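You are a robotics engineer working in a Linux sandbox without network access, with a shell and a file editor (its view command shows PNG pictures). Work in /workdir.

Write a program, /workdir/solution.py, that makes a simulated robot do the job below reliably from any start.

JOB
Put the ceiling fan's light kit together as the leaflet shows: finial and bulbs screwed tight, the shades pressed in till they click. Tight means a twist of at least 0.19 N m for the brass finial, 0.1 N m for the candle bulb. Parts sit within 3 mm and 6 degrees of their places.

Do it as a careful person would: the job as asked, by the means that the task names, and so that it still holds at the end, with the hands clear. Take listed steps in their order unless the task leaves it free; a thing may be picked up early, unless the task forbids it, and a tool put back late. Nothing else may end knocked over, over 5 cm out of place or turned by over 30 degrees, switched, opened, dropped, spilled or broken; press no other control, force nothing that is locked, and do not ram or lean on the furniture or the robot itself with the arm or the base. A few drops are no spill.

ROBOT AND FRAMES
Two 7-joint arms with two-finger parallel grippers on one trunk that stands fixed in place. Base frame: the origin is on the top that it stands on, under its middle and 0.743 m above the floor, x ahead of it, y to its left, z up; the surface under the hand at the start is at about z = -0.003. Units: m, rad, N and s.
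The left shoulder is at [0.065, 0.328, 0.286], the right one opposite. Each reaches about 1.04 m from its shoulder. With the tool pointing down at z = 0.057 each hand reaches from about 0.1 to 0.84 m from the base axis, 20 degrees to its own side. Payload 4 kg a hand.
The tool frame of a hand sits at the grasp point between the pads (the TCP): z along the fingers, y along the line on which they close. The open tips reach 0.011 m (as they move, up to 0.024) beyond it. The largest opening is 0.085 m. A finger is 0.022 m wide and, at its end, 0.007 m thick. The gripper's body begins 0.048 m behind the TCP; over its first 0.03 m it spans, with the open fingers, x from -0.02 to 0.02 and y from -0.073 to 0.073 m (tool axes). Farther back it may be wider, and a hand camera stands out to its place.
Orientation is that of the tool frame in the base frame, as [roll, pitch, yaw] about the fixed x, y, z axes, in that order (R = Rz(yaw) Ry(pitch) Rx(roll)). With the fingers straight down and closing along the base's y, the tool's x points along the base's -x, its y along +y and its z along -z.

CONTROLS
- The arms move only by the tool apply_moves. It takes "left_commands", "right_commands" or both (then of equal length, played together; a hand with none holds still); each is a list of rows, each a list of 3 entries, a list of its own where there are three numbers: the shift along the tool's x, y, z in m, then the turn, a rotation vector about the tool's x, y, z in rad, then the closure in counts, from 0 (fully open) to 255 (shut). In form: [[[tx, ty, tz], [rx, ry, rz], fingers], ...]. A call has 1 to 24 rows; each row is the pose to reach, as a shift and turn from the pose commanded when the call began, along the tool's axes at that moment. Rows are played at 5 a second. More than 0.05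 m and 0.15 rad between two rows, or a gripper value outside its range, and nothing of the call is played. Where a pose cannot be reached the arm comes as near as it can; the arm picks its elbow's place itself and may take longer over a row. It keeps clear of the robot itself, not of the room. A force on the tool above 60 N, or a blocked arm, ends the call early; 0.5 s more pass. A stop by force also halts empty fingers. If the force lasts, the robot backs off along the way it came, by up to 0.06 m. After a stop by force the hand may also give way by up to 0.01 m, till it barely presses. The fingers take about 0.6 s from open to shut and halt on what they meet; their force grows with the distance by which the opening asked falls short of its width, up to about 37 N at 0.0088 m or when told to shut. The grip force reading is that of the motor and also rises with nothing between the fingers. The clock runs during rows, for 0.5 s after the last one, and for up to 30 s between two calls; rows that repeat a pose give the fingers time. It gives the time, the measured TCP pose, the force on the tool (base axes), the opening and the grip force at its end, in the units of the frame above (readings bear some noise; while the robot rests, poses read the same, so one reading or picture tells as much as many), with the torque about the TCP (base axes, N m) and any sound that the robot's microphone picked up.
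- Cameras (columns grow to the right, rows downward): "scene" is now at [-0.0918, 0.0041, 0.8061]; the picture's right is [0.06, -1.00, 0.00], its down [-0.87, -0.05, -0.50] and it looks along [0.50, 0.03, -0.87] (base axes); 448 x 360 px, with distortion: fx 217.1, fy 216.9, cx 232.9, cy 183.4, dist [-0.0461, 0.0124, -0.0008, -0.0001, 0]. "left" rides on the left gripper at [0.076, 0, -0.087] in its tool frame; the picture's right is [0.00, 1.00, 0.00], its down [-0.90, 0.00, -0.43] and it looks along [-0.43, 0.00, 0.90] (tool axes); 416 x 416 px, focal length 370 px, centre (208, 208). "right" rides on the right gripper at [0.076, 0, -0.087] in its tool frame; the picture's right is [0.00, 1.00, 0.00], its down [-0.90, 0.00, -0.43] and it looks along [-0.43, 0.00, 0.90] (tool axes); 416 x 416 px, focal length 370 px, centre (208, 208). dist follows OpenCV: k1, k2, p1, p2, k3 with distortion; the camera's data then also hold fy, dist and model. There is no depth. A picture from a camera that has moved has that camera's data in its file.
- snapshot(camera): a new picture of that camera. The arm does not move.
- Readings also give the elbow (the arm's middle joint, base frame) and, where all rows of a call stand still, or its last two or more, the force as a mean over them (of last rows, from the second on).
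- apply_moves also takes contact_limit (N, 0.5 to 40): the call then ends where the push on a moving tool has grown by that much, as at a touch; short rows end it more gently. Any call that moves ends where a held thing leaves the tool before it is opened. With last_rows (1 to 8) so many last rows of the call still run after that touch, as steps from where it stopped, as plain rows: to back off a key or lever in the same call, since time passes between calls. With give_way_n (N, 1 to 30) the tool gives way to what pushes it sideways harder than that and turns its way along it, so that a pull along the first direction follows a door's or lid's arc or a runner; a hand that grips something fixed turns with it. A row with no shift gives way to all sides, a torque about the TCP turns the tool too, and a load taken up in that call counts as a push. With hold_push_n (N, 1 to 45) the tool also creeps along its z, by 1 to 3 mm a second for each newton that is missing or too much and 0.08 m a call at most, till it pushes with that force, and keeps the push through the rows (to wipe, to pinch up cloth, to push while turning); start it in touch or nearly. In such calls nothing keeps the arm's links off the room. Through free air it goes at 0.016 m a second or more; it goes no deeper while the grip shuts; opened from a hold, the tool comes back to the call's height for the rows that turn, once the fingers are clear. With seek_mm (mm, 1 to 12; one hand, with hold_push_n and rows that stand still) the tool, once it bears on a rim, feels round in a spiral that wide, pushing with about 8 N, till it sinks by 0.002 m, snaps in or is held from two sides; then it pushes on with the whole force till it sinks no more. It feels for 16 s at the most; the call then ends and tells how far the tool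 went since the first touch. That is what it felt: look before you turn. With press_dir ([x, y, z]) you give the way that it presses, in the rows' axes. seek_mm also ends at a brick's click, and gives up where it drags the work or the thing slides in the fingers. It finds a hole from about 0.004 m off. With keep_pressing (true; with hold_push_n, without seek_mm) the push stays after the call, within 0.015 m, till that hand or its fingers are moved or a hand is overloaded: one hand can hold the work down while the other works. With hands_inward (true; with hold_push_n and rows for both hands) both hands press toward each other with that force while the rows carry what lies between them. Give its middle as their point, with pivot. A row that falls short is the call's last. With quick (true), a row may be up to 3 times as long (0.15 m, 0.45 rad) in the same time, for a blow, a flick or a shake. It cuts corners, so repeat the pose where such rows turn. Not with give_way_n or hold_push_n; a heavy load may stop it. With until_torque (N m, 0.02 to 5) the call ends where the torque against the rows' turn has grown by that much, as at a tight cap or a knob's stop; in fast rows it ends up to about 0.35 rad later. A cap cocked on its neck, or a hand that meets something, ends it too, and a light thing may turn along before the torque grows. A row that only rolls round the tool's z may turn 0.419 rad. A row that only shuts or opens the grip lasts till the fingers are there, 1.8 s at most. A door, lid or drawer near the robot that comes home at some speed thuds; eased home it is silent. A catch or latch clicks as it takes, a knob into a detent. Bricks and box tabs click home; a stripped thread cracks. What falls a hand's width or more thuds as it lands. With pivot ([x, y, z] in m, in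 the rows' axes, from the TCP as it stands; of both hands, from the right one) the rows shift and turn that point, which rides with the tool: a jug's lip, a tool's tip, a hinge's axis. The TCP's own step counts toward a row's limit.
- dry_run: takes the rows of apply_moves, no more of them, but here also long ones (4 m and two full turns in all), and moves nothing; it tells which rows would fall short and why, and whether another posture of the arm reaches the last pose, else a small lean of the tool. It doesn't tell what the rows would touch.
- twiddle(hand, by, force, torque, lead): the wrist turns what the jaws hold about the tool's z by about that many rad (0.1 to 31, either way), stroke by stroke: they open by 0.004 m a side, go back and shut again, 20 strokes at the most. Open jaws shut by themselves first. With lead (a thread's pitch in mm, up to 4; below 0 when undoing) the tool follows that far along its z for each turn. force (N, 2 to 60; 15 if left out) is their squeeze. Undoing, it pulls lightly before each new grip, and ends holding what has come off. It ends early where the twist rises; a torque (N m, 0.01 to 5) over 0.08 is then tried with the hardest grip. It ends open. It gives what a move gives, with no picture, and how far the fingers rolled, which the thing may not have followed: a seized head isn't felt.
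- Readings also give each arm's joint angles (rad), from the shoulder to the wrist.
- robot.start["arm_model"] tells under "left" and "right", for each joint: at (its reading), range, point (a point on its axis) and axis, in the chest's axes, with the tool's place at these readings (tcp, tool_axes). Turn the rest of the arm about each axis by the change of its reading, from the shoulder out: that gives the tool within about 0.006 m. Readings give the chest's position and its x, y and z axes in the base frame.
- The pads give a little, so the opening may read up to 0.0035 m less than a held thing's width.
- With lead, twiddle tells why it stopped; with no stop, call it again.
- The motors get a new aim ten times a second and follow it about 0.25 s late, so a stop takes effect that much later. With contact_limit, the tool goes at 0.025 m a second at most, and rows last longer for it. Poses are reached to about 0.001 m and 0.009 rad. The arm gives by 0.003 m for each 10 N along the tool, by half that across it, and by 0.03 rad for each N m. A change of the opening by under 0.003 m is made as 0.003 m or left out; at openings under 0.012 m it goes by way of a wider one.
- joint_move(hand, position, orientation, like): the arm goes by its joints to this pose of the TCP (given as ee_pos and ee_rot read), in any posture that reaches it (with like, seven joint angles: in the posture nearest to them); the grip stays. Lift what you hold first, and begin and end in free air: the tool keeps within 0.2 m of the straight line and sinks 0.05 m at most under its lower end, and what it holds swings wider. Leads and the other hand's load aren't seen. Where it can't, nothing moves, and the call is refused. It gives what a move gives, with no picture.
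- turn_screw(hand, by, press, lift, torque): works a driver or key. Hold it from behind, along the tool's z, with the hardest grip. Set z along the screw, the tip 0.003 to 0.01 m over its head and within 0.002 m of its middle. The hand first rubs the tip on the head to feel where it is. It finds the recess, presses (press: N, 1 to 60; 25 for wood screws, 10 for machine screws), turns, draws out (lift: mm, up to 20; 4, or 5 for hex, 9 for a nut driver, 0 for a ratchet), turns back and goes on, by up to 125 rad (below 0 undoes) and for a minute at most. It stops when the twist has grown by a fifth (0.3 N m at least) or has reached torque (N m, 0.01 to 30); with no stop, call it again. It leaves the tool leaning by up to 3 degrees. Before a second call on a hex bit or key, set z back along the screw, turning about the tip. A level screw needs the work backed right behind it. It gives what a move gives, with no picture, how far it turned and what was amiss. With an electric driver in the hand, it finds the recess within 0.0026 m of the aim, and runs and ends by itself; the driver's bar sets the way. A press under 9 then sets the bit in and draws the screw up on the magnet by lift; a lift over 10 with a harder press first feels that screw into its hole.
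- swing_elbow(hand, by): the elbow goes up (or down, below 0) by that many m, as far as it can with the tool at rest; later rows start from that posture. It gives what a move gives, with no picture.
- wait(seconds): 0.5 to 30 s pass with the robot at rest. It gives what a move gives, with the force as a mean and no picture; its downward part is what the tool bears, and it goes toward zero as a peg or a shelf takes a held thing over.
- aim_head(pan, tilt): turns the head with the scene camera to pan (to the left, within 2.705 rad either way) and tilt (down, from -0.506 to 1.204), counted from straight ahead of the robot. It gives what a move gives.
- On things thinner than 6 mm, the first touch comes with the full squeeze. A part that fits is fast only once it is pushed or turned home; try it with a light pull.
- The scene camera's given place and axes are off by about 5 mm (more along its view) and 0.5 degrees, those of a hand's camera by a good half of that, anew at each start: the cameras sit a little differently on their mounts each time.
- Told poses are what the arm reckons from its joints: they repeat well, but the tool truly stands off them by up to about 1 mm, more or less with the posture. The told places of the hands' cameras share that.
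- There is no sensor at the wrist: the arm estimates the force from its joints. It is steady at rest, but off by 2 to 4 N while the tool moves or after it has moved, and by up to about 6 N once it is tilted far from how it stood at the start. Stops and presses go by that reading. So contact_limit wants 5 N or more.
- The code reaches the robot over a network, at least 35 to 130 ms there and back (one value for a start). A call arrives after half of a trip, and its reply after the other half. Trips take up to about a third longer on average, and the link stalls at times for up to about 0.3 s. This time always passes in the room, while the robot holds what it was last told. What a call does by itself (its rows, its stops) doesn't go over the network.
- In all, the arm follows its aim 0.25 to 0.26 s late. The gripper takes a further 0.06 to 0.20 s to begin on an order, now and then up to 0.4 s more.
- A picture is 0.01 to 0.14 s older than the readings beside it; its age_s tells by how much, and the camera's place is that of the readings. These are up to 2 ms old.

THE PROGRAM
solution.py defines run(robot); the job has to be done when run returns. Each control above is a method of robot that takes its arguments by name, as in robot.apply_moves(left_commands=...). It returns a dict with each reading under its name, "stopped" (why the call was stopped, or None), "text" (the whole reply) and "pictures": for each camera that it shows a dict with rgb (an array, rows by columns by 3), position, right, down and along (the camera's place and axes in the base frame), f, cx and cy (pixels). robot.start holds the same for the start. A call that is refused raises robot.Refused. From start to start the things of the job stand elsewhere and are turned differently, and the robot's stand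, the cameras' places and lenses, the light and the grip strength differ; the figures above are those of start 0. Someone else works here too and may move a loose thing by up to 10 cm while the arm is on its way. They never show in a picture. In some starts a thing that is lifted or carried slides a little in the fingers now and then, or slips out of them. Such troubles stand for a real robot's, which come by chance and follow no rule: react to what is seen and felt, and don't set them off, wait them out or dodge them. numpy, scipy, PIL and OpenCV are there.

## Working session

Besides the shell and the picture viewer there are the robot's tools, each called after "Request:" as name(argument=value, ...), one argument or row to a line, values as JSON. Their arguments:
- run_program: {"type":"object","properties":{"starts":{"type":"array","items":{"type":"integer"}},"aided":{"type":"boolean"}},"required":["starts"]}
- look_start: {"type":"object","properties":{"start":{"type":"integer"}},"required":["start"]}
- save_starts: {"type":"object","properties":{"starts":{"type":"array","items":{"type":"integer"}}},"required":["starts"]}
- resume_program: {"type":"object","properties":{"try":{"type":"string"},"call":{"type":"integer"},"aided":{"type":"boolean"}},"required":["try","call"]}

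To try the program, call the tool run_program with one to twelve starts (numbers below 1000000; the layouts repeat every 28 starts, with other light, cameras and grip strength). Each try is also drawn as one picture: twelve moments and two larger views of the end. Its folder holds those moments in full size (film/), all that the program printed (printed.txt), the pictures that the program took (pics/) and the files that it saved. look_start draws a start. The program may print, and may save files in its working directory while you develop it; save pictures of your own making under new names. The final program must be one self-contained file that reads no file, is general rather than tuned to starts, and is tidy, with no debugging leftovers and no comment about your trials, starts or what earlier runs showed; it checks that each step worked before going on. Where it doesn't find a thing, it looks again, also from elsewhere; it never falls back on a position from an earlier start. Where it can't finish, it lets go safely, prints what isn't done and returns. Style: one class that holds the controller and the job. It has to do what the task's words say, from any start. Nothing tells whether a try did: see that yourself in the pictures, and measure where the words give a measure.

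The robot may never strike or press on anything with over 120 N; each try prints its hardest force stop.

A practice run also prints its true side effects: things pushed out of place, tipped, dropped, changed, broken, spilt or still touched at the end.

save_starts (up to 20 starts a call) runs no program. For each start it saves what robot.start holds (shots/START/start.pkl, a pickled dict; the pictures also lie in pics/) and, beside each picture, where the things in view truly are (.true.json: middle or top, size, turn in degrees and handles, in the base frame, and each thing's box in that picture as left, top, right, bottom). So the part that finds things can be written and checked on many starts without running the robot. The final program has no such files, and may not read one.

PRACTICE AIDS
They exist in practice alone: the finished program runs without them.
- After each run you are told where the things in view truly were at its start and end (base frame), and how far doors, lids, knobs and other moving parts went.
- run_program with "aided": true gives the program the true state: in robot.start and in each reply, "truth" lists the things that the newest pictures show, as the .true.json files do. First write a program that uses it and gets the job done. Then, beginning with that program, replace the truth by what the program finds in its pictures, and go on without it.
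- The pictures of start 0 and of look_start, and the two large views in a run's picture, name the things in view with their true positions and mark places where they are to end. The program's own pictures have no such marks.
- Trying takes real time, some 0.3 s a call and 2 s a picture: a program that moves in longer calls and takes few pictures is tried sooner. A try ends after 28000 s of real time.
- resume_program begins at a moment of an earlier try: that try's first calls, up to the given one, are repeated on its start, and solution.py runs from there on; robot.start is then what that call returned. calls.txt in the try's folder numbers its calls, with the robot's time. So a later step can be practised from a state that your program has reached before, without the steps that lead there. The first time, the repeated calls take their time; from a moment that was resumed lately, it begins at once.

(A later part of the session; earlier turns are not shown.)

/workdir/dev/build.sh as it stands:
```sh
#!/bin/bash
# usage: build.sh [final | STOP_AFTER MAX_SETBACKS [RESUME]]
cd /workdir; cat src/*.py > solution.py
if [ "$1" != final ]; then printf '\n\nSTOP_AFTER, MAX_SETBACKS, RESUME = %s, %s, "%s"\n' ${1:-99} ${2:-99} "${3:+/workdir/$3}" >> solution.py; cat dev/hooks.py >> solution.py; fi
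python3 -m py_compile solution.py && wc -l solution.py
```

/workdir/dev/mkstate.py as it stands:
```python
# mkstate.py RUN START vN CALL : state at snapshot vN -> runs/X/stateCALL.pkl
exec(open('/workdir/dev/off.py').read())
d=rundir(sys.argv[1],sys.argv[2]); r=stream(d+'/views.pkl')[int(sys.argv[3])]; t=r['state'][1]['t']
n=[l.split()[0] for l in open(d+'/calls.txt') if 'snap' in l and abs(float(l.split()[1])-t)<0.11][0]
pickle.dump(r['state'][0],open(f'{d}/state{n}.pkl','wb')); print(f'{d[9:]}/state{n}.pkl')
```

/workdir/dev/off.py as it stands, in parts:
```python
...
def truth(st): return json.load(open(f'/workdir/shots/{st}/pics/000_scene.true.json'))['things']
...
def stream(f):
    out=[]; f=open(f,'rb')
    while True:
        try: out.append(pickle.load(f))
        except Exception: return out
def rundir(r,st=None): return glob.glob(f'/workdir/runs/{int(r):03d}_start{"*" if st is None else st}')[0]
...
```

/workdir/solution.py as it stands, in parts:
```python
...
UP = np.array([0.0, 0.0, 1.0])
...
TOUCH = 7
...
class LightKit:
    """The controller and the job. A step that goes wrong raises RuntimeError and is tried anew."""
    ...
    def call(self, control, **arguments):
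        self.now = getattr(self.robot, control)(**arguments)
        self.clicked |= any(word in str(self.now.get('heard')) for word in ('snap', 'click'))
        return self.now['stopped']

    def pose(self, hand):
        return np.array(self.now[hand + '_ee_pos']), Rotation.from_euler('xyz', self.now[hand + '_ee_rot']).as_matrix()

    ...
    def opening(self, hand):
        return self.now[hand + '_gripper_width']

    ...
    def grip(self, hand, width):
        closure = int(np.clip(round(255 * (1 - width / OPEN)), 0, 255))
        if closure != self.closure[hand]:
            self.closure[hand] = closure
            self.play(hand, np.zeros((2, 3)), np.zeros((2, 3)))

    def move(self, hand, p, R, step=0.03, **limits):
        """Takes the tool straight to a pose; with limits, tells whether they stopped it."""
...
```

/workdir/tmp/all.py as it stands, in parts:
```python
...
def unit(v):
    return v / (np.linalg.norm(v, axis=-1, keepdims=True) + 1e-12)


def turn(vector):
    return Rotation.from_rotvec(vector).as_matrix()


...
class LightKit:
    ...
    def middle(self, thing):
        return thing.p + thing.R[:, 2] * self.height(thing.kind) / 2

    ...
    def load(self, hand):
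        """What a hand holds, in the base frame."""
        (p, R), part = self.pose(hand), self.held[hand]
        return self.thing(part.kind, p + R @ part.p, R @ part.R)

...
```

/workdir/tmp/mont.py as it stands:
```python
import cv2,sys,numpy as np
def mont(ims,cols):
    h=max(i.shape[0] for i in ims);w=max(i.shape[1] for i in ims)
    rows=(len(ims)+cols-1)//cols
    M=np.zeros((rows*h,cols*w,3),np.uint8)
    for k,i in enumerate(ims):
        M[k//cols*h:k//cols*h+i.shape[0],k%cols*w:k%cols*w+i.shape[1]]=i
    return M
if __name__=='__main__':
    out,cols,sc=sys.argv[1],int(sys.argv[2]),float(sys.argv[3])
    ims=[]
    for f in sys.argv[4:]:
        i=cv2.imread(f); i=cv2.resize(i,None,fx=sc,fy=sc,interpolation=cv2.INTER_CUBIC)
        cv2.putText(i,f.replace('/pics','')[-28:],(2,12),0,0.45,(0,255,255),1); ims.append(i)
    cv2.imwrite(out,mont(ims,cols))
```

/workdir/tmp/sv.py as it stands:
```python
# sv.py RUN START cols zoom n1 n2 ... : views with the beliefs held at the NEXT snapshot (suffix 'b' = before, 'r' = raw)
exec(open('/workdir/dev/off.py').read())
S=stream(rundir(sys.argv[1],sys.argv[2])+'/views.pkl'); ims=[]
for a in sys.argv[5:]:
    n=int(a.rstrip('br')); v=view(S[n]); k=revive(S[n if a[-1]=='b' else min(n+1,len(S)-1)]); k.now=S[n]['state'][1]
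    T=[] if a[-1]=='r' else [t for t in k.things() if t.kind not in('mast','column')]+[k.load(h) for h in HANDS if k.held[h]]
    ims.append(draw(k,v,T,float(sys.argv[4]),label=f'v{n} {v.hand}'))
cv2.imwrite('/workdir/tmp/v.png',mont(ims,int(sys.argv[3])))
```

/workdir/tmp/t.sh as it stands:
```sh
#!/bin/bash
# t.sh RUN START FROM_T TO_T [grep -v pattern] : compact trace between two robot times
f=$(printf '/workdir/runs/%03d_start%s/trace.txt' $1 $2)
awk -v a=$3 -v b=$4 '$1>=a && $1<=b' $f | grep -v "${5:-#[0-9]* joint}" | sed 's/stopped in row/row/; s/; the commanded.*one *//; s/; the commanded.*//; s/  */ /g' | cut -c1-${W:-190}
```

```bash
cd /workdir && W=220 tmp/t.sh 40 4 140 190 xxxx; python3 tmp/sv.py 40 4 3 1.2 16r 17r 18r 19r 10r 11r; python3 - <<'E'
exec(open('/workdir/dev/off.py').read())
S=stream(rundir(40,4)+'/views.pkl')
for n in (17,18,19,20,24,25,26,27):
    print(n,[(t['name'][-10:],t['centre'],t['yaw'],t.get('tilt')) for t in S[n]['truth'] if 'board' in t['name'] or 'finial' in t['name'] or 'cover' in t['name']])
print([t for t in S[17]['truth'] if 'board' in t['name']])
E
```

```text
 142.0 29 #43 joint l [0.5882, 0.0758, 0.3248] dq 0.02 q[0.47 0.78 0.02 0.64 0.02 1.79 0.49] 
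 142.0 29 snap left v15 [0.637 0.009 0.406] [-0.29 0.4 -0.87]
 142.0 29 refit <shade [0.7096 0.2086 0.0441] [-0. 0. 1.] 0.84 err[ 0.4 -0.6 -0.1]> [v14 v15] True
 142.0 32 found <shade [0.7096 0.2086 0.0441] [-0. 0. 1.] 0.84 err[ 0.4 -0.6 -0.1]>
 147.9 32 #45 joint l [0.3261, 0.4913, 0.4515] dq 0.01 q[-0.54 -0.1 0.01 1.5 -0. 1.6 0.49] 
 147.9 32 STEP at call 45 scale 0.949 table -0.0017
 147.9 32 >fetch cover
 147.9 32 plan <cover [0.2755 0.2436 0.0143] [0.03 0.02 1. ] 0.77 err[ 1.5 -0.6 -0.3]> -> plan(16.7 right direct=True z=[-0.03 -0.02 -1. ] lean=0)
 151.0 32 #46 joint r [0.4912, -0.0849, 0.2965] dq 0.03 q[ 0.19 0.32 0.01 1.67 -0.64 1.06 0.74] 
 153.8 32 #47 joint r [0.2939, 0.1972, 0.0812] dq 0.04 q[ 0.86 0.74 -0.04 1.85 -1.31 0.52 0.55] 
 153.8 32 snap right v16 [0.382 0.167 0.149] [-0.56 0.41 -0.71]
 159.0 32 #49 joint r [0.2619, 0.2479, 0.0983] dq 0.03 q[ 1.26 0.9 -0.03 1.13 0.11 1.11 1.5 ] 
 159.0 32 snap right v17 [0.183 0.274 0.178] [ 0.47 -0.15 -0.87]
 159.0 33 refit <cover [0.2765 0.2434 0.0151] [0.03 0.01 1. ] 0.77 err[ 0.5 -0.4 -1.1]> [v16 v17] True
 159.0 33 refit <holder [0.2721 0.1821 0.0109] [0. 0. 1.] 0.68> [v16 v17] True
 159.0 33 refit <holder [0.204 0.1872 0.011 ] [0. 0. 1.] 0.69> [v16 v17] True
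 159.0 33 refit <cover [0.2765 0.2434 0.0152] [0.03 0.01 1. ] 0.77 err[ 0.5 -0.4 -1.2]> [v16 v17] True
 159.0 33 plan <cover [0.2765 0.2434 0.0152] [0.03 0.01 1. ] 0.77 err[ 0.5 -0.4 -1.2]> -> plan(18.0 right direct=True z=[-0.03 -0.01 -1. ] lean=0)
 161.3 33 #51 apply r [0.2629, 0.2478, 0.0984] F[-1.8, 1.0, -0.2] M-0.09 w0.0409 rows2 
 162.5 33 #52 joint r [0.2769, 0.2444, 0.0972] dq 0.04 q[ 1.18 0.92 -0.04 1.09 0.01 1.15 1.42] 
 162.5 33 snap right v18 [0.214 0.284 0.185] [ 0.35 -0.22 -0.91]
 162.5 33 refit <cover [0.2766 0.2433 0.0152] [0.03 0.01 1. ] 0.77 err[ 0.4 -0.3 -1.2]> [v16 v17 v18] True
 163.7 33 #54 apply r [0.2789, 0.2445, 0.066] F[-0.5, 1.4, 1.2] M0.05 w0.0409 rows2 
 163.7 33 off [ 0.8 0.5 -1.1]
 165.5 33 #55 apply r [0.2776, 0.2435, 0.0375] F[-1.9, 0.9, 1.4] M0.01 w0.0409 rows6 
 166.9 33 #56 apply r [0.2774, 0.2434, 0.0389] F[-1.8, 1.5, 2.5] M-0.11 w0.0319 rows2 
 168.5 33 #57 apply r [0.2776, 0.2434, 0.0991] F[-1.0, 1.0, -1.1] M-0.17 w0.0319 rows5 
 168.5 33 fetch cover -> right
 168.5 33 >set_in right
 170.6 33 #58 joint r [0.423, 0.0089, 0.1891] dq 0.02 q[ 0.76 0.55 0.02 1.51 -0.01 1.08 1.36] thud, thud
 174.0 33 #59 joint l [0.4522, 0.1822, 0.2589] dq 0.01 q[-0.09 0.19 -0.01 2.04 -0.83 0.91 0.25] 
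 174.0 33 snap left v19 [0.506 0.259 0.328] [-0.22 -0.66 -0.72]
 174.0 34 refit <fitter [0.4239 0.0088 0.048 ] [0.67 0.74 0. ] 0.72 err[ 0.1 -0.8 -10. ]> [v19] True
 175.5 34 #61 apply r [0.4239, 0.0083, 0.1265] F[-1.6, 0.4, 0.0] M0.06 w0.0319 rows3 
 181.1 34 #62 joint l [0.6626, 0.2022, 0.2962] dq 0.01 q[-0.22 0.53 -0.01 1.78 -1.47 0.94 -1.17] 
 185.6 34 #63 joint l [0.4512, 0.1209, 0.1164] dq 0.01 q[-0.15 1.23 0.01 1.54 -1.05 1.71 -2.48] 
 185.6 34 snap left v20 [0.423 0.224 0.164] [ 0. -0.96 -0.29]
17 [('ntre cover', [0.277, 0.243, 0.014], 176.0, 0), ('ass finial', [0.171, 0.236, 0.016], -6.0, 90), ('bulb board', [0.237, 0.17, 0.009], 176.0, 0)]
18 [('ntre cover', [0.277, 0.243, 0.014], 176.0, 0), ('ass finial', [0.171, 0.236, 0.016], -6.0, 90), ('bulb board', [0.237, 0.17, 0.009], 176.0, 0)]
19 [('ntre cover', [0.423, 0.01, 0.165], 146.0, 2), ('ass finial', [0.174, 0.236, 0.016], -12.0, 90), ('bulb board', [0.237, 0.17, 0.009], 176.0, 0), ('hade board', [0.752, 0.124, 0.001], 173.0, 0)]
20 [('ntre cover', [0.424, 0.008, 0.102], 146.0, 2), ('ass finial', [0.174, 0.236, 0.016], -12.0, 90), ('bulb board', [0.237, 0.17, 0.009], 176.0, 0), ('hade board', [0.752, 0.124, 0.001], 173.0, 0)]
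24 [('ntre cover', [0.425, 0.008, 0.054], 146.0, 0), ('ass finial', [0.174, 0.236, 0.016], -12.0, 90), ('bulb board', [0.237, 0.17, 0.009], 176.0, 0), ('hade board', [0.752, 0.124, 0.001], 173.0, 0)]
25 [('ntre cover', [0.425, 0.008, 0.054], 146.0, 0), ('ass finial', [0.174, 0.236, 0.016], -12.0, 90), ('bulb board', [0.237, 0.17, 0.009], 176.0, 0)]
26 [('ntre cover', [0.425, 0.008, 0.054], 146.0, 0), ('ass finial', [0.174, 0.236, 0.016], -12.0, 90), ('bulb board', [0.237, 0.17, 0.009], 176.0, 0)]
27 [('ntre cover', [0.425, 0.008, 0.054], 146.0, 0), ('ass finial', [0.174, 0.236, 0.016], -12.0, 90), ('bulb board', [0.237, 0.17, 0.009], 176.0, 0)]
[{'name': 'bulb board', 'centre': [0.237, 0.17, 0.009], 'size': [0.152, 0.238, 0.021], 'yaw': 176.0, 'tilt': 0, 'foot_top_z': [-0.002, 0.019]}]
```

View /workdir/tmp/v.png

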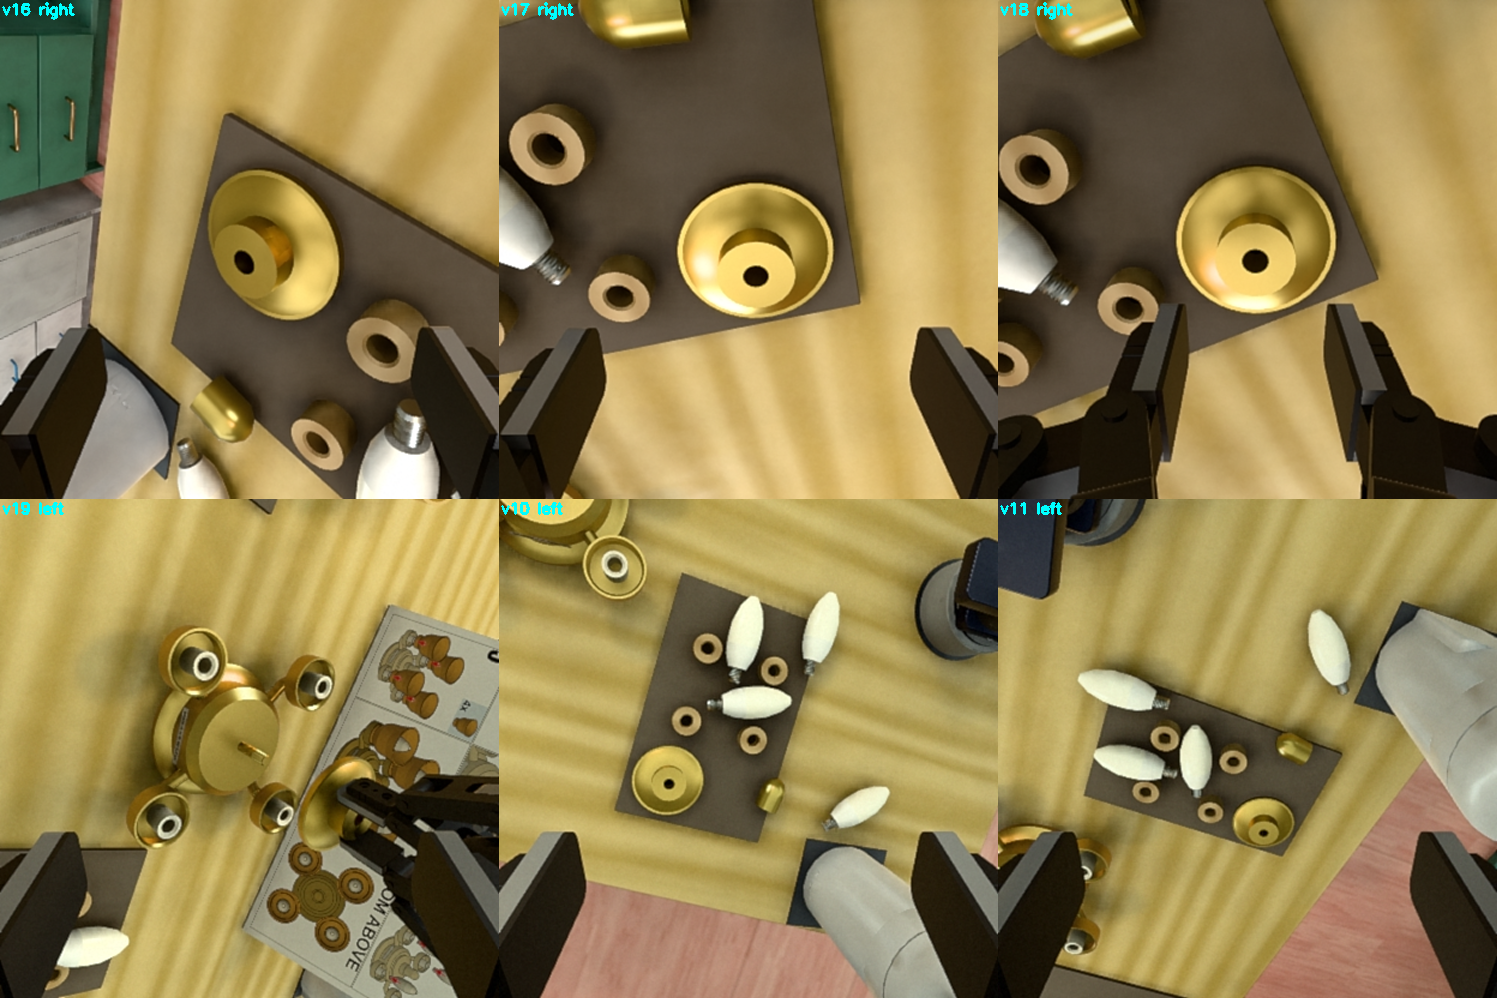

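```bash
cd /workdir && cat > tmp/jolt.py <<'E'
exec(open('/workdir/dev/off.py').read())
for d in sorted(sum([glob.glob('/workdir/runs/%03d_start*'%int(r)) for r in sys.argv[1:]],[])):
    S=stream(d+'/views.pkl'); print(d[14:]); last={}
    for r in S:
        T={}
        for t in r['truth'] or []:
            T.setdefault(t['name'],[]).append(t)
        out=[]
        for name,ts in T.items():
            if name.split()[-1] not in ('bulb','finial','board','cover','shade'): continue
            if name.split()[-1] in('bulb','shade') and len(ts)!=4: continue
            for i,t in enumerate(ts):
                c=np.array(t['centre']); key=name.split()[-1]+str(i) if 'board' not in name else name
                if key in last and last[key][2]<0.052 and np.abs(c-last[key]).max()>0.0015:
                    out.append('%s%s'%(key,np.round((c-last[key])*1e3).astype(int)))
                last[key]=c
        if out: print('  v%d t=%.0f'%(r['n'],r['state'][1]['t']),*out)
E
python3 tmp/jolt.py 38 40 | sed 's/  */ /g' | grep -v "^ v[0-9]* t=[0-9]* [a-z0-9]*\[[^]]*\]$"
```

```text
038_start0
 v19 t=197 cover0[ 141 -244 149] finial0[-12 33 -4]
038_start1
 v17 t=160 cover0[ 214 -162 163] bulb0[11 4 0] bulb1[ 5 7 -1] bulb3[-285 174 -7]
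038_start2
 v19 t=185 cover0[ 208 -209 162] finial0[-24 47 -5] bulb2[-50 44 0]
038_start7
040_start10
040_start12
040_start13
040_start4
 v19 t=174 cover0[ 146 -233 151] finial0[3 0 0] bulb0[-2 9 0] bulb1[-13 1 0] bulb3[-369 189 -746]
040_start5
 v17 t=164 cover0[ 161 -200 159] bulb1[3 3 0]
040_start6
 v112 t=1287 bulb0[ 3 -2 0] bulb2[ 279 -155 182]
040_start8
 v19 t=174 cover0[ 194 -238 158] bulb2[-120 18 -6]
 v54 t=629 bulb1[2 1 0] bulb3[ 258 -115 184]
040_start9
```

```bash
cd /workdir && sed -n 50,60p runs/040_start4/calls.txt; python3 dev/mkstate.py 40 4 18; cat > dev/x1.py <<'E'

def _x(k):
    hand = 'right'
    def show(tag):
        T = k.now.get('truth') or []
        print(tag, '%.1f' % k.now['t'], k.now['right_ee_pos'], k.now['right_ft_force'], k.opening(hand), [(t['name'][-4:], t['centre'], t['yaw']) for t in T if t['name'].split()[-1] in ('bulb', 'finial', 'cover')], k.now.get('heard') or '')
    part = [t for t in k.loose if t.kind == 'cover'][0]
    plan = k.plan(part)
    R = part.R @ plan.held.R.T; p = part.p - R @ plan.held.p
    k.robot.snapshot(camera='scene')
    k.move(hand, p - 0.03 * R[..., 2], R); show('above')
    k.move(hand, p - 0.004 * R[..., 2], R, step=0.005, contact_limit=TOUCH); show('4mm')
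    k.call('wait', seconds=2); show('wait')
    k.move(hand, p, R, step=0.005, contact_limit=TOUCH); show('at')
    k.call('wait', seconds=2); show('wait')
    for w in (0.037, 0.034, 0.031, 0):
        k.grip(hand, w); show('grip')
        k.call('wait', seconds=0.5); show('wait')
        k.call('wait', seconds=2); show('wait')
    for i in range(3):
        k.move(hand, k.pose(hand)[0] + 0.002 * UP, R); show('lift')
        k.call('wait', seconds=2); show('wait')
LightKit.assemble = _x
E
dev/build.sh 99 6 runs/040_start4/state53.pkl && cat dev/x1.py >> solution.py
```

```text
50 159.1 s snapshot
51 161.3 s apply_moves
52 162.5 s joint_move
53 162.6 s snapshot
54 163.7 s apply_moves
55 165.5 s apply_moves
56 166.9 s apply_moves
57 168.5 s apply_moves
58 170.6 s joint_move
59 174.0 s joint_move
60 174.1 s snapshot
runs/040_start4/state53.pkl
1355 solution.py
```

Request:
resume_program(
  try="040_start4",
  call=53,
  aided=true,
)

```text
start 4: the program ran to its end; ended at 201 s after 24 calls; force stops 0; side effects: fanlight bulb3 on the floor; fanlight cover is still touched; picture: runs/041_start4/film.png
truly, at the start (base frame, m): fan light fitter middle [0.424, 0.008, 0.038], turned -177.0 degrees; brass centre cover middle [0.277, 0.243, 0.014], turned 176.0 degrees; brass finial middle [0.171, 0.236, 0.016], turned -6.0 degrees; candle bulb middle [0.216, 0.151, 0.019], turned 15.0 degrees; candle bulb middle [0.235, 0.094, 0.019], turned 89.0 degrees; candle bulb middle [0.073, 0.238, 0.013], turned 129.0 degrees; candle bulb middle [0.161, 0.07, 0.019], turned 87.0 degrees; amber tulip shade middle [0.874, 0.203, 0.044], turned -126.0 degrees; amber tulip shade middle [0.71, 0.208, 0.044], turned 131.0 degrees; amber tulip shade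 middle [0.807, 0.055, 0.044], turned 173.0 degrees; amber tulip shade middle [0.697, -0.077, 0.038], turned -68.0 degrees; fan light leaflet middle [0.372, -0.243, 0.131], turned 171.0 degrees; bulb board middle [0.237, 0.17, 0.009], turned 176.0 degrees; shade board middle [0.752, 0.124, 0.001], turned 173.0 degrees
truly, at the end (base frame, m): fan light fitter middle [0.424, 0.008, 0.038], turned -177.0 degrees; brass centre cover middle [0.276, 0.243, 0.02], turned 176.0 degrees; brass finial middle [0.174, 0.236, 0.016], turned -12.0 degrees; candle bulb middle [0.214, 0.16, 0.019], turned 99.0 degrees; candle bulb middle [0.222, 0.095, 0.019], turned 174.0 degrees; candle bulb middle [0.073, 0.238, 0.013], turned 129.0 degrees; amber tulip shade middle [0.874, 0.203, 0.044], turned -126.0 degrees; amber tulip shade middle [0.71, 0.208, 0.044], turned 131.0 degrees; amber tulip shade middle [0.807, 0.055, 0.044], turned 173.0 degrees; bulb board middle [0.237, 0.17, 0.009], turned 176.0 degrees
truly, parts that move: keep carton long front flap turns from 0 (shut) to 190 (open) degrees: 150.1 at the start, 150.1 to 150.1 on the way, 150.1 at the end
 0.3, 0.2] 0.0319 [('over', [0.277, 0.243, 0.014], 176.0), ('nial', [0.174, 0.236, 0.016], -12.0), ('bulb', [0.214, 0.16, 0.019], 99.0), ('bulb', [0.222, 0.095, 0.019], 174.0), ('bulb', [0.073, 0.238, 0.013], 129.0), ('bulb', [-0.457, 0.197, -0.727], -78.0)] 
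wait 191.0 [0.2771, 0.2431, 0.0373] [-1.8, 0.1, 0.1] 0.0319 [('over', [0.277, 0.243, 0.014], 176.0), ('nial', [0.174, 0.236, 0.016], -12.0), ('bulb', [0.214, 0.16, 0.019], 99.0), ('bulb', [0.222, 0.095, 0.019], 174.0), ('bulb', [0.073, 0.238, 0.013], 129.0), ('bulb', [-0.457, 0.197, -0.727], -78.0)] 
lift 191.8 [0.277, 0.243, 0.0394] [-1.0, 1.6, -1.9] 0.0319 [('over', [0.276, 0.243, 0.017], 176.0), ('nial', [0.174, 0.236, 0.016], -12.0), ('bulb', [0.214, 0.16, 0.019], 99.0), ('bulb', [0.222, 0.095, 0.019], 174.0), ('bulb', [0.073, 0.238, 0.013], 129.0), ('bulb', [-0.457, 0.197, -0.727], -78.0)] 
wait 194.4 [0.2771, 0.243, 0.0391] [-0.9, 1.4, -2.0] 0.0319 [('over', [0.277, 0.243, 0.016], 176.0), ('nial', [0.174, 0.236, 0.016], -12.0), ('bulb', [0.214, 0.16, 0.019], 99.0), ('bulb', [0.222, 0.095, 0.019], 174.0), ('bulb', [0.073, 0.238, 0.013], 129.0), ('bulb', [-0.457, 0.197, -0.727], -78.0)] 
lift 195.2 [0.2769, 0.2431, 0.0414] [-1.5, 1.7, -1.4] 0.0319 [('over', [0.277, 0.243, 0.018], 176.0), ('nial', [0.174, 0.236, 0.016], -12.0), ('bulb', [0.214, 0.16, 0.019], 99.0), ('bulb', [0.222, 0.095, 0.019], 174.0), ('bulb', [0.073, 0.238, 0.013], 129.0), ('bulb', [-0.457, 0.197, -0.727], -78.0)] 
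wait 197.8 [0.2769, 0.2429, 0.0411] [-1.5, 1.4, -1.2] 0.0319 [('over', [0.277, 0.243, 0.018], 176.0), ('nial', [0.174, 0.236, 0.016], -12.0), ('bulb', [0.214, 0.16, 0.019], 99.0), ('bulb', [0.222, 0.095, 0.019], 174.0), ('bulb', [0.073, 0.238, 0.013], 129.0), ('bulb', [-0.457, 0.197, -0.727], -78.0)] 
lift 198.6 [0.2763, 0.2436, 0.0429] [-0.9, 1.3, -1.0] 0.0319 [('over', [0.276, 0.243, 0.02], 176.0), ('nial', [0.174, 0.236, 0.016], -12.0), ('bulb', [0.214, 0.16, 0.019], 99.0), ('bulb', [0.222, 0.095, 0.019], 174.0), ('bulb', [0.073, 0.238, 0.013], 129.0), ('bulb', [-0.457, 0.197, -0.727], -78.0)] 
wait 201.2 [0.2765, 0.2439, 0.0431] [-0.8, 1.1, -0.3] 0.0319 [('over', [0.276, 0.243, 0.02], 176.0), ('nial', [0.174, 0.236, 0.016], -12.0), ('bulb', [0.214, 0.16, 0.019], 99.0), ('bulb', [0.222, 0.095, 0.019], 174.0), ('bulb', [0.073, 0.238, 0.013], 129.0), ('bulb', [-0.457, 0.197, -0.727], -78.0)] 
t 201.2 cpu 0 calls 77 pics 0 undone ['cover', 'finial', 'bulb', 'bulb', 'bulb', 'bulb', 'shade', 'shade', 'shade', 'shade']
```

```bash
cd /workdir; head -14 runs/041_start4/printed.txt | sed "s/('over'/c/; s/('nial'/f/; s/('bulb'/b/g; s/, /,/g" | cut -c1-260
```

```text
above 164.2 [0.2782,0.2435,0.0669] [-1.3,0.3,-0.6] 0.0409 [c,[0.277,0.243,0.014],176.0),f,[0.171,0.236,0.016],-6.0),b,[0.216,0.151,0.019],15.0),b,[0.235,0.094,0.019],89.0),b,[0.073,0.238,0.013],129.0),b,[0.161,0.07,0.019],87.0)] 
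4mm 166.0 [0.2779,0.2441,0.0412] [-1.3,-0.2,0.4] 0.0409 [c,[0.277,0.243,0.014],176.0),f,[0.171,0.236,0.016],-6.0),b,[0.216,0.151,0.019],15.0),b,[0.235,0.094,0.019],89.0),b,[0.073,0.238,0.013],129.0),b,[0.161,0.07,0.019],87.0)] 
wait 168.6 [0.2779,0.2442,0.0415] [-1.2,0.1,0.5] 0.0409 [c,[0.277,0.243,0.014],176.0),f,[0.171,0.236,0.016],-6.0),b,[0.216,0.151,0.019],15.0),b,[0.235,0.094,0.019],89.0),b,[0.073,0.238,0.013],129.0),b,[0.161,0.07,0.019],87.0)] 
at 169.4 [0.2772,0.243,0.0372] [-1.8,0.0,0.2] 0.0409 [c,[0.277,0.243,0.014],176.0),f,[0.171,0.236,0.016],-6.0),b,[0.216,0.151,0.019],15.0),b,[0.235,0.094,0.019],89.0),b,[0.073,0.238,0.013],129.0),b,[0.161,0.07,0.019],87.0)] 
wait 172.0 [0.2772,0.243,0.0372] [-1.9,-0.1,0.0] 0.0409 [c,[0.277,0.243,0.014],176.0),f,[0.171,0.236,0.016],-6.0),b,[0.216,0.151,0.019],15.0),b,[0.235,0.094,0.019],89.0),b,[0.073,0.238,0.013],129.0),b,[0.161,0.07,0.019],87.0)] 
grip 173.0 [0.2771,0.243,0.0372] [-1.8,-0.3,0.2] 0.0367 [c,[0.277,0.243,0.014],176.0),f,[0.171,0.236,0.016],-6.0),b,[0.216,0.151,0.019],15.0),b,[0.235,0.094,0.019],89.0),b,[0.073,0.238,0.013],129.0),b,[0.161,0.07,0.019],87.0)] 
wait 174.1 [0.2771,0.243,0.0372] [-1.7,-0.2,0.1] 0.0367 [c,[0.277,0.243,0.014],176.0),f,[0.171,0.236,0.016],-6.0),b,[0.216,0.151,0.019],15.0),b,[0.235,0.094,0.019],89.0),b,[0.073,0.238,0.013],129.0),b,[0.161,0.07,0.019],87.0)] 
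wait 176.7 [0.2771,0.2431,0.0372] [-1.8,-0.1,0.0] 0.0367 [c,[0.277,0.243,0.014],176.0),f,[0.171,0.236,0.016],-6.0),b,[0.216,0.151,0.019],15.0),b,[0.235,0.094,0.019],89.0),b,[0.073,0.238,0.013],129.0),b,[0.161,0.07,0.019],87.0)] 
grip 177.7 [0.2771,0.243,0.0371] [-1.8,-0.4,0.1] 0.0336 [c,[0.277,0.243,0.014],176.0),f,[0.171,0.236,0.016],-6.0),b,[0.216,0.151,0.019],15.0),b,[0.235,0.094,0.019],89.0),b,[0.073,0.238,0.013],129.0),b,[0.161,0.07,0.019],87.0)] 
wait 178.8 [0.2771,0.2431,0.0372] [-1.9,-0.1,0.3] 0.0336 [c,[0.277,0.243,0.014],176.0),f,[0.171,0.236,0.016],-6.0),b,[0.216,0.151,0.019],15.0),b,[0.235,0.094,0.019],89.0),b,[0.073,0.238,0.013],129.0),b,[0.161,0.07,0.019],87.0)] 
wait 181.4 [0.2771,0.243,0.0372] [-1.8,0.0,-0.2] 0.0336 [c,[0.277,0.243,0.014],176.0),f,[0.171,0.236,0.016],-6.0),b,[0.216,0.151,0.019],15.0),b,[0.235,0.094,0.019],89.0),b,[0.073,0.238,0.013],129.0),b,[0.161,0.07,0.019],87.0)] 
grip 182.4 [0.2771,0.243,0.0372] [-2.1,0.1,-0.2] 0.0319 [c,[0.277,0.243,0.014],176.0),f,[0.175,0.236,0.016],-12.0),b,[0.215,0.156,0.019],95.0),b,[0.232,0.094,0.019],162.0),b,[0.073,0.238,0.013],129.0),b,[0.159,0.07,0.019],154.0)] 
wait 183.5 [0.2771,0.243,0.0372] [-1.7,-0.2,0.0] 0.0319 [c,[0.277,0.243,0.014],176.0),f,[0.174,0.236,0.016],-12.0),b,[0.214,0.16,0.019],99.0),b,[0.222,0.095,0.019],174.0),b,[0.073,0.238,0.013],129.0),b,[0.008,0.103,0.013],-24.0)] 
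wait 186.1 [0.2771,0.243,0.0372] [-2.0,0.1,0.0] 0.0319 [c,[0.277,0.243,0.014],176.0),f,[0.174,0.236,0.016],-12.0),b,[0.214,0.16,0.019],99.0),b,[0.222,0.095,0.019],174.0),b,[0.073,0.238,0.013],129.0),b,[-0.464,0.197,-0.723],-56.0)] thud,thud,thud
```

Request:
save_starts(
  starts=[28,29,30,31,32,33,34,35,36,37,38,40,41,56,57,58,59,60,61,68],
)

```text
shots/28: start.pkl, pics/000_scene.true.json, pics/000_right.true.json, pics/000_left.true.json
shots/29: start.pkl, pics/000_scene.true.json, pics/000_right.true.json, pics/000_left.true.json
start 30: the simulator could not run this start; take another
shots/31: start.pkl, pics/000_scene.true.json, pics/000_right.true.json, pics/000_left.true.json
shots/32: start.pkl, pics/000_scene.true.json, pics/000_right.true.json, pics/000_left.true.json
shots/33: start.pkl, pics/000_scene.true.json, pics/000_right.true.json, pics/000_left.true.json
shots/34: start.pkl, pics/000_scene.true.json, pics/000_right.true.json, pics/000_left.true.json
shots/35: start.pkl, pics/000_scene.true.json, pics/000_right.true.json, pics/000_left.true.json
shots/36: start.pkl, pics/000_scene.true.json, pics/000_right.true.json, pics/000_left.true.json
shots/37: start.pkl, pics/000_scene.true.json, pics/000_right.true.json, pics/000_left.true.json
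shots/38: start.pkl, pics/000_scene.true.json, pics/000_right.true.json, pics/000_left.true.json
start 40: the simulator could not run this start; take another
shots/41: start.pkl, pics/000_scene.true.json, pics/000_right.true.json, pics/000_left.true.json
shots/56: start.pkl, pics/000_scene.true.json, pics/000_right.true.json, pics/000_left.true.json
shots/57: start.pkl, pics/000_scene.true.json, pics/000_right.true.json, pics/000_left.true.json
start 58: the simulator could not run this start; take another
shots/59: start.pkl, pics/000_scene.true.json, pics/000_right.true.json, pics/000_left.true.json
shots/60: start.pkl, pics/000_scene.true.json, pics/000_right.true.json, pics/000_left.true.json
shots/61: start.pkl, pics/000_scene.true.json, pics/000_right.true.json, pics/000_left.true.json
shots/68: start.pkl, pics/000_scene.true.json, pics/000_right.true.json, pics/000_left.true.json
```

```bash
cd /workdir; ls shots; python3 - <<'E'
import json,glob,os
for st in sorted(map(int,os.listdir('shots')),key=lambda s:(s%28,s)):
    T=json.load(open(f'shots/{st}/pics/000_scene.true.json'))['things']
    s=T[0]['size'][0]/0.185
    print(st,'s%.3f'%s,' '.join('%s(%d,%d%s)'%(t['name'].split()[-1][:2],t['centre'][0]*1e3,t['centre'][1]*1e3,',t%d'%t['tilt'] if t['tilt']>2 else '') for t in T if t['name'].split()[-1] in('bulb','finial','cover') or 'shade'==t['name'].split()[-1] and t['tilt']>2),[ (t['size'],) for t in T if t['name']=='bulb board'])
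E
```

```text
0
1
10
12
13
2
28
29
3
31
32
33
34
35
36
37
38
4
41
5
56
57
59
6
60
61
68
7
8
9
0 s0.941 co(293,255) fi(177,276,t75) bu(205,163,t87) bu(247,34,t87) bu(220,200) bu(248,125,t87) [([0.151, 0.235, 0.021],)]
28 s0.941 co(293,255) fi(166,295,t90) bu(205,163,t87) bu(189,21,t87) bu(220,200) bu(251,126,t87) [([0.151, 0.235, 0.021],)]
56 s0.941 co(293,255) fi(170,278,t90) bu(205,163,t87) bu(194,18,t87) bu(220,200) bu(248,125,t87) [([0.151, 0.235, 0.021],)]
1 s1.038 co(249,296) fi(88,245,t90) bu(182,277,t87) bu(273,106,t87) bu(179,222) bu(148,101,t87) [([0.166, 0.26, 0.023],)]
29 s1.038 co(249,295) fi(73,243,t90) bu(182,277,t87) bu(273,106,t87) bu(179,222) bu(148,101,t87) [([0.166, 0.26, 0.023],)]
57 s1.038 co(249,295) fi(64,241,t90) bu(182,277,t87) bu(273,106,t87) bu(179,222) bu(148,101,t87) []
2 s1.027 co(297,327) fi(170,324,t74) bu(282,226,t87) bu(313,121,t87) bu(235,314,t87) bu(189,158,t87) [([0.164, 0.256, 0.023],)]
3 s0.984 co(282,291) fi(199,291) bu(281,226) bu(143,91,t92) bu(79,186,t87) bu(229,117,t87) [([0.158, 0.246, 0.022],)]
31 s0.984 co(282,291) fi(199,291) bu(281,226) bu(143,90,t93) bu(147,237,t87) bu(226,111,t87) [([0.158, 0.246, 0.022],)]
59 s0.984 co(282,291) fi(199,291) bu(281,226) bu(152,90,t100) bu(98,204,t87) bu(220,97,t87) [([0.158, 0.246, 0.022],)]
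4 s0.951 co(277,243) fi(171,236,t90) bu(216,151,t87) bu(235,94,t87) bu(73,238,t87) bu(161,70,t87) [([0.152, 0.238, 0.021],)]
32 s0.951 co(277,243) fi(174,236,t90) bu(215,154,t87) bu(232,94,t87) bu(73,223,t87) bu(165,70,t87) [([0.152, 0.238, 0.021],)]
60 s0.951 co(277,243) fi(171,236,t90) bu(216,151,t87) bu(235,94,t87) bu(75,223,t87) bu(161,70,t87) [([0.152, 0.238, 0.021],)]
5 s1.000 co(304,282) fi(191,303,t90) bu(301,179,t87) bu(251,84,t87) bu(166,191,t103) bu(172,99,t87) [([0.16, 0.25, 0.022],)]
33 s1.000 co(304,282) fi(192,302,t90) bu(301,179,t87) bu(264,97,t87) bu(166,195,t102) bu(172,99,t87) [([0.16, 0.25, 0.022],)]
61 s1.000 co(304,282) fi(191,302,t90) bu(300,179,t87) bu(264,97,t87) bu(165,192,t101) bu(172,99,t87) [([0.16, 0.25, 0.022],)]
6 s0.984 co(321,300) fi(192,254,t110) bu(324,203,t87) bu(277,110,t87) bu(271,193,t87) bu(218,102,t87) [([0.157, 0.246, 0.022],)]
34 s0.984 co(321,300) fi(196,254,t119) bu(324,203,t87) bu(291,115,t87) bu(266,187,t87) bu(218,102,t87) [([0.157, 0.246, 0.022],)]
7 s1.022 co(305,333) fi(188,317,t90) bu(276,242,t87) bu(316,152,t87) bu(199,258,t87) bu(232,160,t87) [([0.164, 0.256, 0.022],)]
35 s1.022 co(305,333) fi(188,317,t90) bu(276,242,t87) bu(316,152,t87) bu(199,258,t87) bu(232,161,t87) [([0.164, 0.256, 0.022],)]
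8 s1.005 co(289,262) fi(205,269) bu(284,197) bu(192,94,t87) bu(171,227,t87) bu(267,62,t87) [([0.161, 0.252, 0.022],)]
36 s1.005 co(289,262) fi(205,269) bu(284,197) bu(192,94,t87) bu(171,227,t87) bu(267,62,t87) [([0.161, 0.252, 0.022],)]
9 s1.016 co(274,312) fi(200,312,t90) bu(273,246) bu(229,116,t87) bu(106,220,t87) bu(27,146,t87) [([0.163, 0.254, 0.022],)]
37 s1.016 co(274,312) fi(200,312,t90) bu(273,246) bu(229,116,t87) bu(110,224,t87) bu(19,135,t87) [([0.163, 0.254, 0.022],)]
10 s1.049 co(302,342) fi(202,282,t90) bu(308,274) bu(262,78,t87) bu(195,215,t87) bu(280,215,t87) [([0.168, 0.263, 0.023],)]
38 s1.049 co(302,342) fi(202,282,t90) bu(308,274) bu(290,72,t87) bu(191,220,t87) bu(280,215,t87) [([0.168, 0.263, 0.023],)]
12 s0.978 co(297,357) fi(225,339,t90) bu(318,256,t87) bu(390,171,t87) bu(214,252,t87) bu(200,185,t87) sh(793,117,t80) [([0.157, 0.245, 0.022],)]
68 s0.978 co(297,357) fi(225,339,t90) bu(315,251,t87) bu(419,165,t87) bu(214,243,t87) bu(200,185,t87) sh(782,131,t80) [([0.157, 0.245, 0.022],)]
13 s1.059 co(277,288) fi(188,294) bu(272,219) bu(197,113,t87) bu(213,188,t87) bu(149,154,t87) [([0.17, 0.265, 0.023],)]
41 s1.059 co(277,288) fi(188,294) bu(272,219) bu(197,114,t87) bu(213,189,t87) bu(149,154,t87) [([0.17, 0.265, 0.023],)]
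```

```bash
cd /workdir && cat > tmp/risk.py <<'E'
exec(open('/workdir/dev/off.py').read())
H=[]
for d in sorted(glob.glob('/workdir/runs/038_start*')+glob.glob('/workdir/runs/040_start*')+['/workdir/runs/028_start3']):
    st=int(d.split('start')[1]); T=truth(st); s=T[0]['size'][0]/0.185
    b=[t for t in T if t['name']=='bulb board'][0]; R=turn(UP*np.radians(b['yaw']+180)); c=np.array(b['centre'])
    f=sorted(glob.glob(d+'/state*.pkl'),key=lambda x:int(x.split('state')[1][:-4]))[0]
    k=LightKit.__new__(LightKit); vars(k).update(pickle.load(open(f,'rb')))
    out=[]
    for t in k.loose:
        m=(k.middle(t)-c)@R
        if t.kind=='holder': H.append(m/s)
        if t.kind=='bulb' and abs(t.R[2,2])<0.7:
            m=(t.p+0.048*s*t.R[:,2]-c)@R; w=unit(np.cross(t.R[:,2],UP))@R
            half=np.array([0.08,0.125])*s
            if (np.abs(m[:2])<half+0.005).all():
                ds=[np.min((half-np.sign(sg*w[:2])*m[:2])/np.abs(w[:2])) for sg in (1,-1)]; sg=(1,-1)[int(np.argmin(ds))]
                out.append('%s:%.0f>%s'%(np.round(k.middle(t)[:2]*1e3).astype(int),min(ds)*1e3,np.round(sg*w[:2],1)))
    print(st,[t.kind for t in k.loose].count('holder'),*out, [(t['size'],) for t in T if t['name']=='shade board'])
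H=np.array(H)
for sx in(-1,1):
    for sy in(-1,1):
        h=H[(np.sign(H[:,0])==sx)&(np.sign(H[:,1]+0.02)==sy)]; print(len(h),np.median(h,0),h.std(0))
E
python3 tmp/risk.py; grep -n "not get round" -B9 runs/040_start6/trace.txt | grep "plan\|apply\|off\|refit" | sed 's/stopped in row/row/; s/; the commanded.*//; s/  */ /g' | cut -c1-200 | head -40
```

```text
3 3 [229 116]:32>[-0.4 -0.9] [([0.264, 0.264, 0.006],)]
0 3 [248 124]:83>[-0.9 -0.4] [205 163]:37>[-0.7  0.7] []
1 3 [273 106]:24>[-0.7 -0.7] [149 101]:2>[-0.9  0.5] [178 286]:54>[-1.  -0.3] []
2 4 [313 121]:29>[-0.9 -0.3] [189 158]:1>[-1.   0.2] [234 315]:69>[-0.7  0.7] [282 225]:116>[ 0.4 -0.9] []
7 4 [316 152]:32>[-0.6 -0.8] [275 241]:118>[-0.2 -1. ] [199 257]:26>[-0.7 -0.7] [233 161]:43>[ 0.7 -0.7] []
10 3 [195 215]:18>[-0.4  0.9] [280 215]:92>[ 0.8 -0.5] []
12 4 [199 184]:31>[-0.1 -1. ] [213 250]:84>[-0.2 -1. ] [318 254]:51>[0.6 0.8] []
13 3 [214 188]:121>[-0.4 -0.9] [149 154]:18>[-0.5  0.8] [197 113]:37>[-0. -1.] []
4 4 [161  71]:7>[-1. -0.] [234  96]:74>[1.  0.1] [217 152]:105>[ 0.4 -0.9] [([0.253, 0.253, 0.006],)]
5 4 [250  84]:7>[-0.6 -0.8] [171  98]:7>[-0.4 -0.9] [299 179]:51>[0.7 0.7] []
6 4 [276 110]:45>[-0.9 -0.4] [218 102]:-0>[ 0.8 -0.6] [323 203]:94>[0.4 0.9] [270 193]:98>[-0.7 -0.7] []
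8 3 [171 225]:3>[-1.  -0.1] [266  64]:6>[ 0.1 -1. ] [191  93]:42>[-0.7 -0.7] []
9 3 [229 117]:16>[ 0.8 -0.5] []
13 [-0.0369 -0.0602  0.0023] [0.0007 0.0007 0.0005]
11 [-0.0367  0.015   0.0022] [0.0011 0.0007 0.0005]
13 [ 0.0363 -0.0607  0.0021] [0.0006 0.0006 0.0005]
8 [0.0361 0.0147 0.0025] [0.0005 0.0008 0.0004]
573- 849.0 69 refit <bulb [0.2711 0.1927 0.0141] [ 0.77 -0.64 0.04] 0.82 err[-0.1 0.3 -0.1]> [v72 v73 v74] True
574- 849.9 69 #345 apply r [0.2868, 0.1687, 0.05] F[0.2, -1.6, 2.0] M-0.17 w0.0403 rows1 
575- 849.9 69 off [-0.6 0.2 0.6]
576- 851.5 69 #346 apply r [0.2842, 0.1755, 0.0389] F[-0.1, -1.1, 2.1] M-0.2 w0.0403 rows7 row 5 (right hand): the force on the tool changed by as much as was asked
577- 851.5 69 off [ 5.5 -7.8 14.1]
578- 852.5 69 #347 apply r [0.2841, 0.1733, 0.0397] F[-0.3, -1.5, 1.1] M-0.14 w0.0403 rows1 
579- 852.5 69 off [-0.7 -1.2 -0.8]
629- 920.8 74 refit <bulb [0.2709 0.1922 0.0142] [ 0.77 -0.64 0.04] 0.80 err[-0.9 0.8 -0.2]> [v79 v80 v81] True
630- 921.7 74 #370 apply r [0.2786, 0.1651, 0.0518] F[0.1, -1.4, 2.7] M0.01 w0.0403 rows1 
631- 921.7 74 off [ 0.3 -0.2 -1.5]
632- 923.2 74 #371 apply r [0.2781, 0.1731, 0.0426] F[0.3, -0.3, 1.6] M-0.26 w0.0403 rows6 row 5 (right hand): the force on the tool changed by as much as was asked
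633- 923.2 74 off [ 2.2 -7.8 14.8]
634- 923.9 74 #372 apply r [0.2775, 0.1707, 0.0439] F[-0.1, -0.2, 1.1] M-0.26 w0.0403 rows1 
635- 923.9 74 off [-0.8 -1.4 -0.4]
670- 965.2 78 refit <bulb [0.3225 0.1958 0.0149] [ 0.92 -0.39 0.06] 0.82 err[ 0.5 0.2 -0.9]> [v84 v85 v86] True
671- 966.1 78 #390 apply r [0.347, 0.2012, 0.0662] F[4.6, -0.4, 15.8] M-0.04 w0.0409 rows1 
672- 966.1 78 off [2.6 2.6 8.8]
673- 967.4 78 #391 apply r [0.3428, 0.204, 0.0635] F[1.9, -0.9, 1.2] M-0.09 w0.0409 rows8 row 4 (right hand): the force on the tool changed by as much as was asked
674- 967.4 78 off [11.3 7.6 33.1]
675- 968.1 78 #392 apply r [0.3441, 0.203, 0.0652] F[1.5, -1.1, 1.9] M0.03 w0.0409 rows1 
676- 968.1 78 off [ 0.4 -1.1 -0.1]
713-1024.3 82 refit <bulb [0.2677 0.1891 0.0154] [ 0.76 -0.65 0.05] 0.74 err[ 0.3 0.9 -1.4]> [v89 v90 v91] True
714-1025.2 82 #413 apply r [0.2913, 0.164, 0.0472] F[-0.6, -2.4, 2.9] M-0.25 w0.0409 rows1 
715-1026.9 82 #414 apply r [0.2847, 0.1715, 0.038] F[0.7, -1.2, 2.1] M-0.01 w0.0409 rows7 row 6 (right hand): the force on the tool changed by as much as was asked
716-1026.9 82 off [ 7.4 -7.9 12.9]
717-1027.6 82 #415 apply r [0.285, 0.1698, 0.0402] F[0.5, -0.9, 1.0] M-0.07 w0.0409 rows1 
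718-1027.6 82 off [-0.6 -0.7 0.7]
759-1089.1 86 refit <bulb [0.3239 0.1963 0.0142] [ 0.9 -0.43 0.03] 0.81 err[ 0.1 0.7 -1.2]> [v94 v95 v96] True
760-1090.0 86 #439 apply r [0.3309, 0.1762, 0.0534] F[0.8, -0.9, 0.9] M-0.17 w0.0409 rows1 
761-1090.0 86 off [0.3 0.6 0.6]
762-1091.3 86 #440 apply r [0.3305, 0.1794, 0.0461] F[0.6, -1.1, 2.9] M-0.04 w0.0409 rows7 row 4 (right hand): the force on the tool changed by as much as was asked
763-1091.3 86 off [ 1.4 -9.2 20.2]
764-1092.1 86 #441 apply r [0.3307, 0.1784, 0.0479] F[0.9, -1.3, 1.1] M-0.09 w0.0409 rows1 
805-1158.4 90 refit <bulb [0.2677 0.1906 0.016 ] [ 0.76 -0.65 0.05] 0.80 err[-0.7 0.4 -2. ]> [v99 v100 v101] True
806-1159.3 90 #465 apply r [0.2911, 0.1662, 0.0481] F[0.2, -2.6, 1.8] M-0.22 w0.0409 rows1 
807-1160.8 90 #466 apply r [0.2844, 0.1717, 0.0383] F[0.5, -3.1, 2.9] M-0.06 w0.0409 rows7 row 5 (right hand): the force on the tool changed by as much as was asked
808-1160.8 90 off [ 7.2 -9.2 12.6]
809-1161.6 90 #467 apply r [0.2859, 0.1709, 0.0394] F[0.0, -2.2, 1.5] M-0.2 w0.0409 rows1 
849-1220.9 93 refit <bulb [0.3236 0.1967 0.0141] [ 0.91 -0.42 0.04] 0.80 err[ 0.4 0.3 -1.1]> [v104 v105 v106] True
850-1221.9 93 #491 apply r [0.3299, 0.1772, 0.0534] F[-0.3, -1.7, 1.3] M-0.07 w0.0403 rows1 
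```

```bash
cd /workdir && python3 tmp/sv.py 40 6 3 1.2 72 73 74 84 85 86; grep -n "holder" runs/040_start6/trace.txt | awk '$2>800 && $2<1000' | cut -c1-120 | head
```

```text
563: 842.0    69  refit <holder [0.2506 0.1614 0.0049] [0. 0. 1.] 0.78> [v72 v73] True
564: 842.0    69  refit <holder [0.2499 0.235  0.005 ] [0. 0. 1.] 0.78> [v72 v73] True
565: 842.0    69  refit <holder [0.3207 0.2357 0.005 ] [0. 0. 1.] 0.77> [v72 v73] True
566: 842.0    69  refit <holder [0.3216 0.1619 0.0052] [0. 0. 1.] 0.75> [v72 v73] True
604: 898.4    71  refit <holder [0.2499 0.161  0.0052] [0. 0. 1.] 0.79> [v77 v78] True
605: 898.4    71  refit <holder [0.2495 0.2348 0.005 ] [0. 0. 1.] 0.71> [v77 v78] True
606: 898.4    71  refit <holder [0.3203 0.2354 0.005 ] [0. 0. 1.] 0.76> [v77 v78] True
607: 898.4    71  refit <holder [0.3208 0.1616 0.005 ] [0. 0. 1.] 0.72> [v77 v78] True
618: 914.7    74  refit <holder [0.2501 0.1608 0.0049] [0. 0. 1.] 0.78> [v79 v80] True
619: 914.7    74  refit <holder [0.2495 0.2346 0.0048] [0. 0. 1.] 0.75> [v79 v80] True
```

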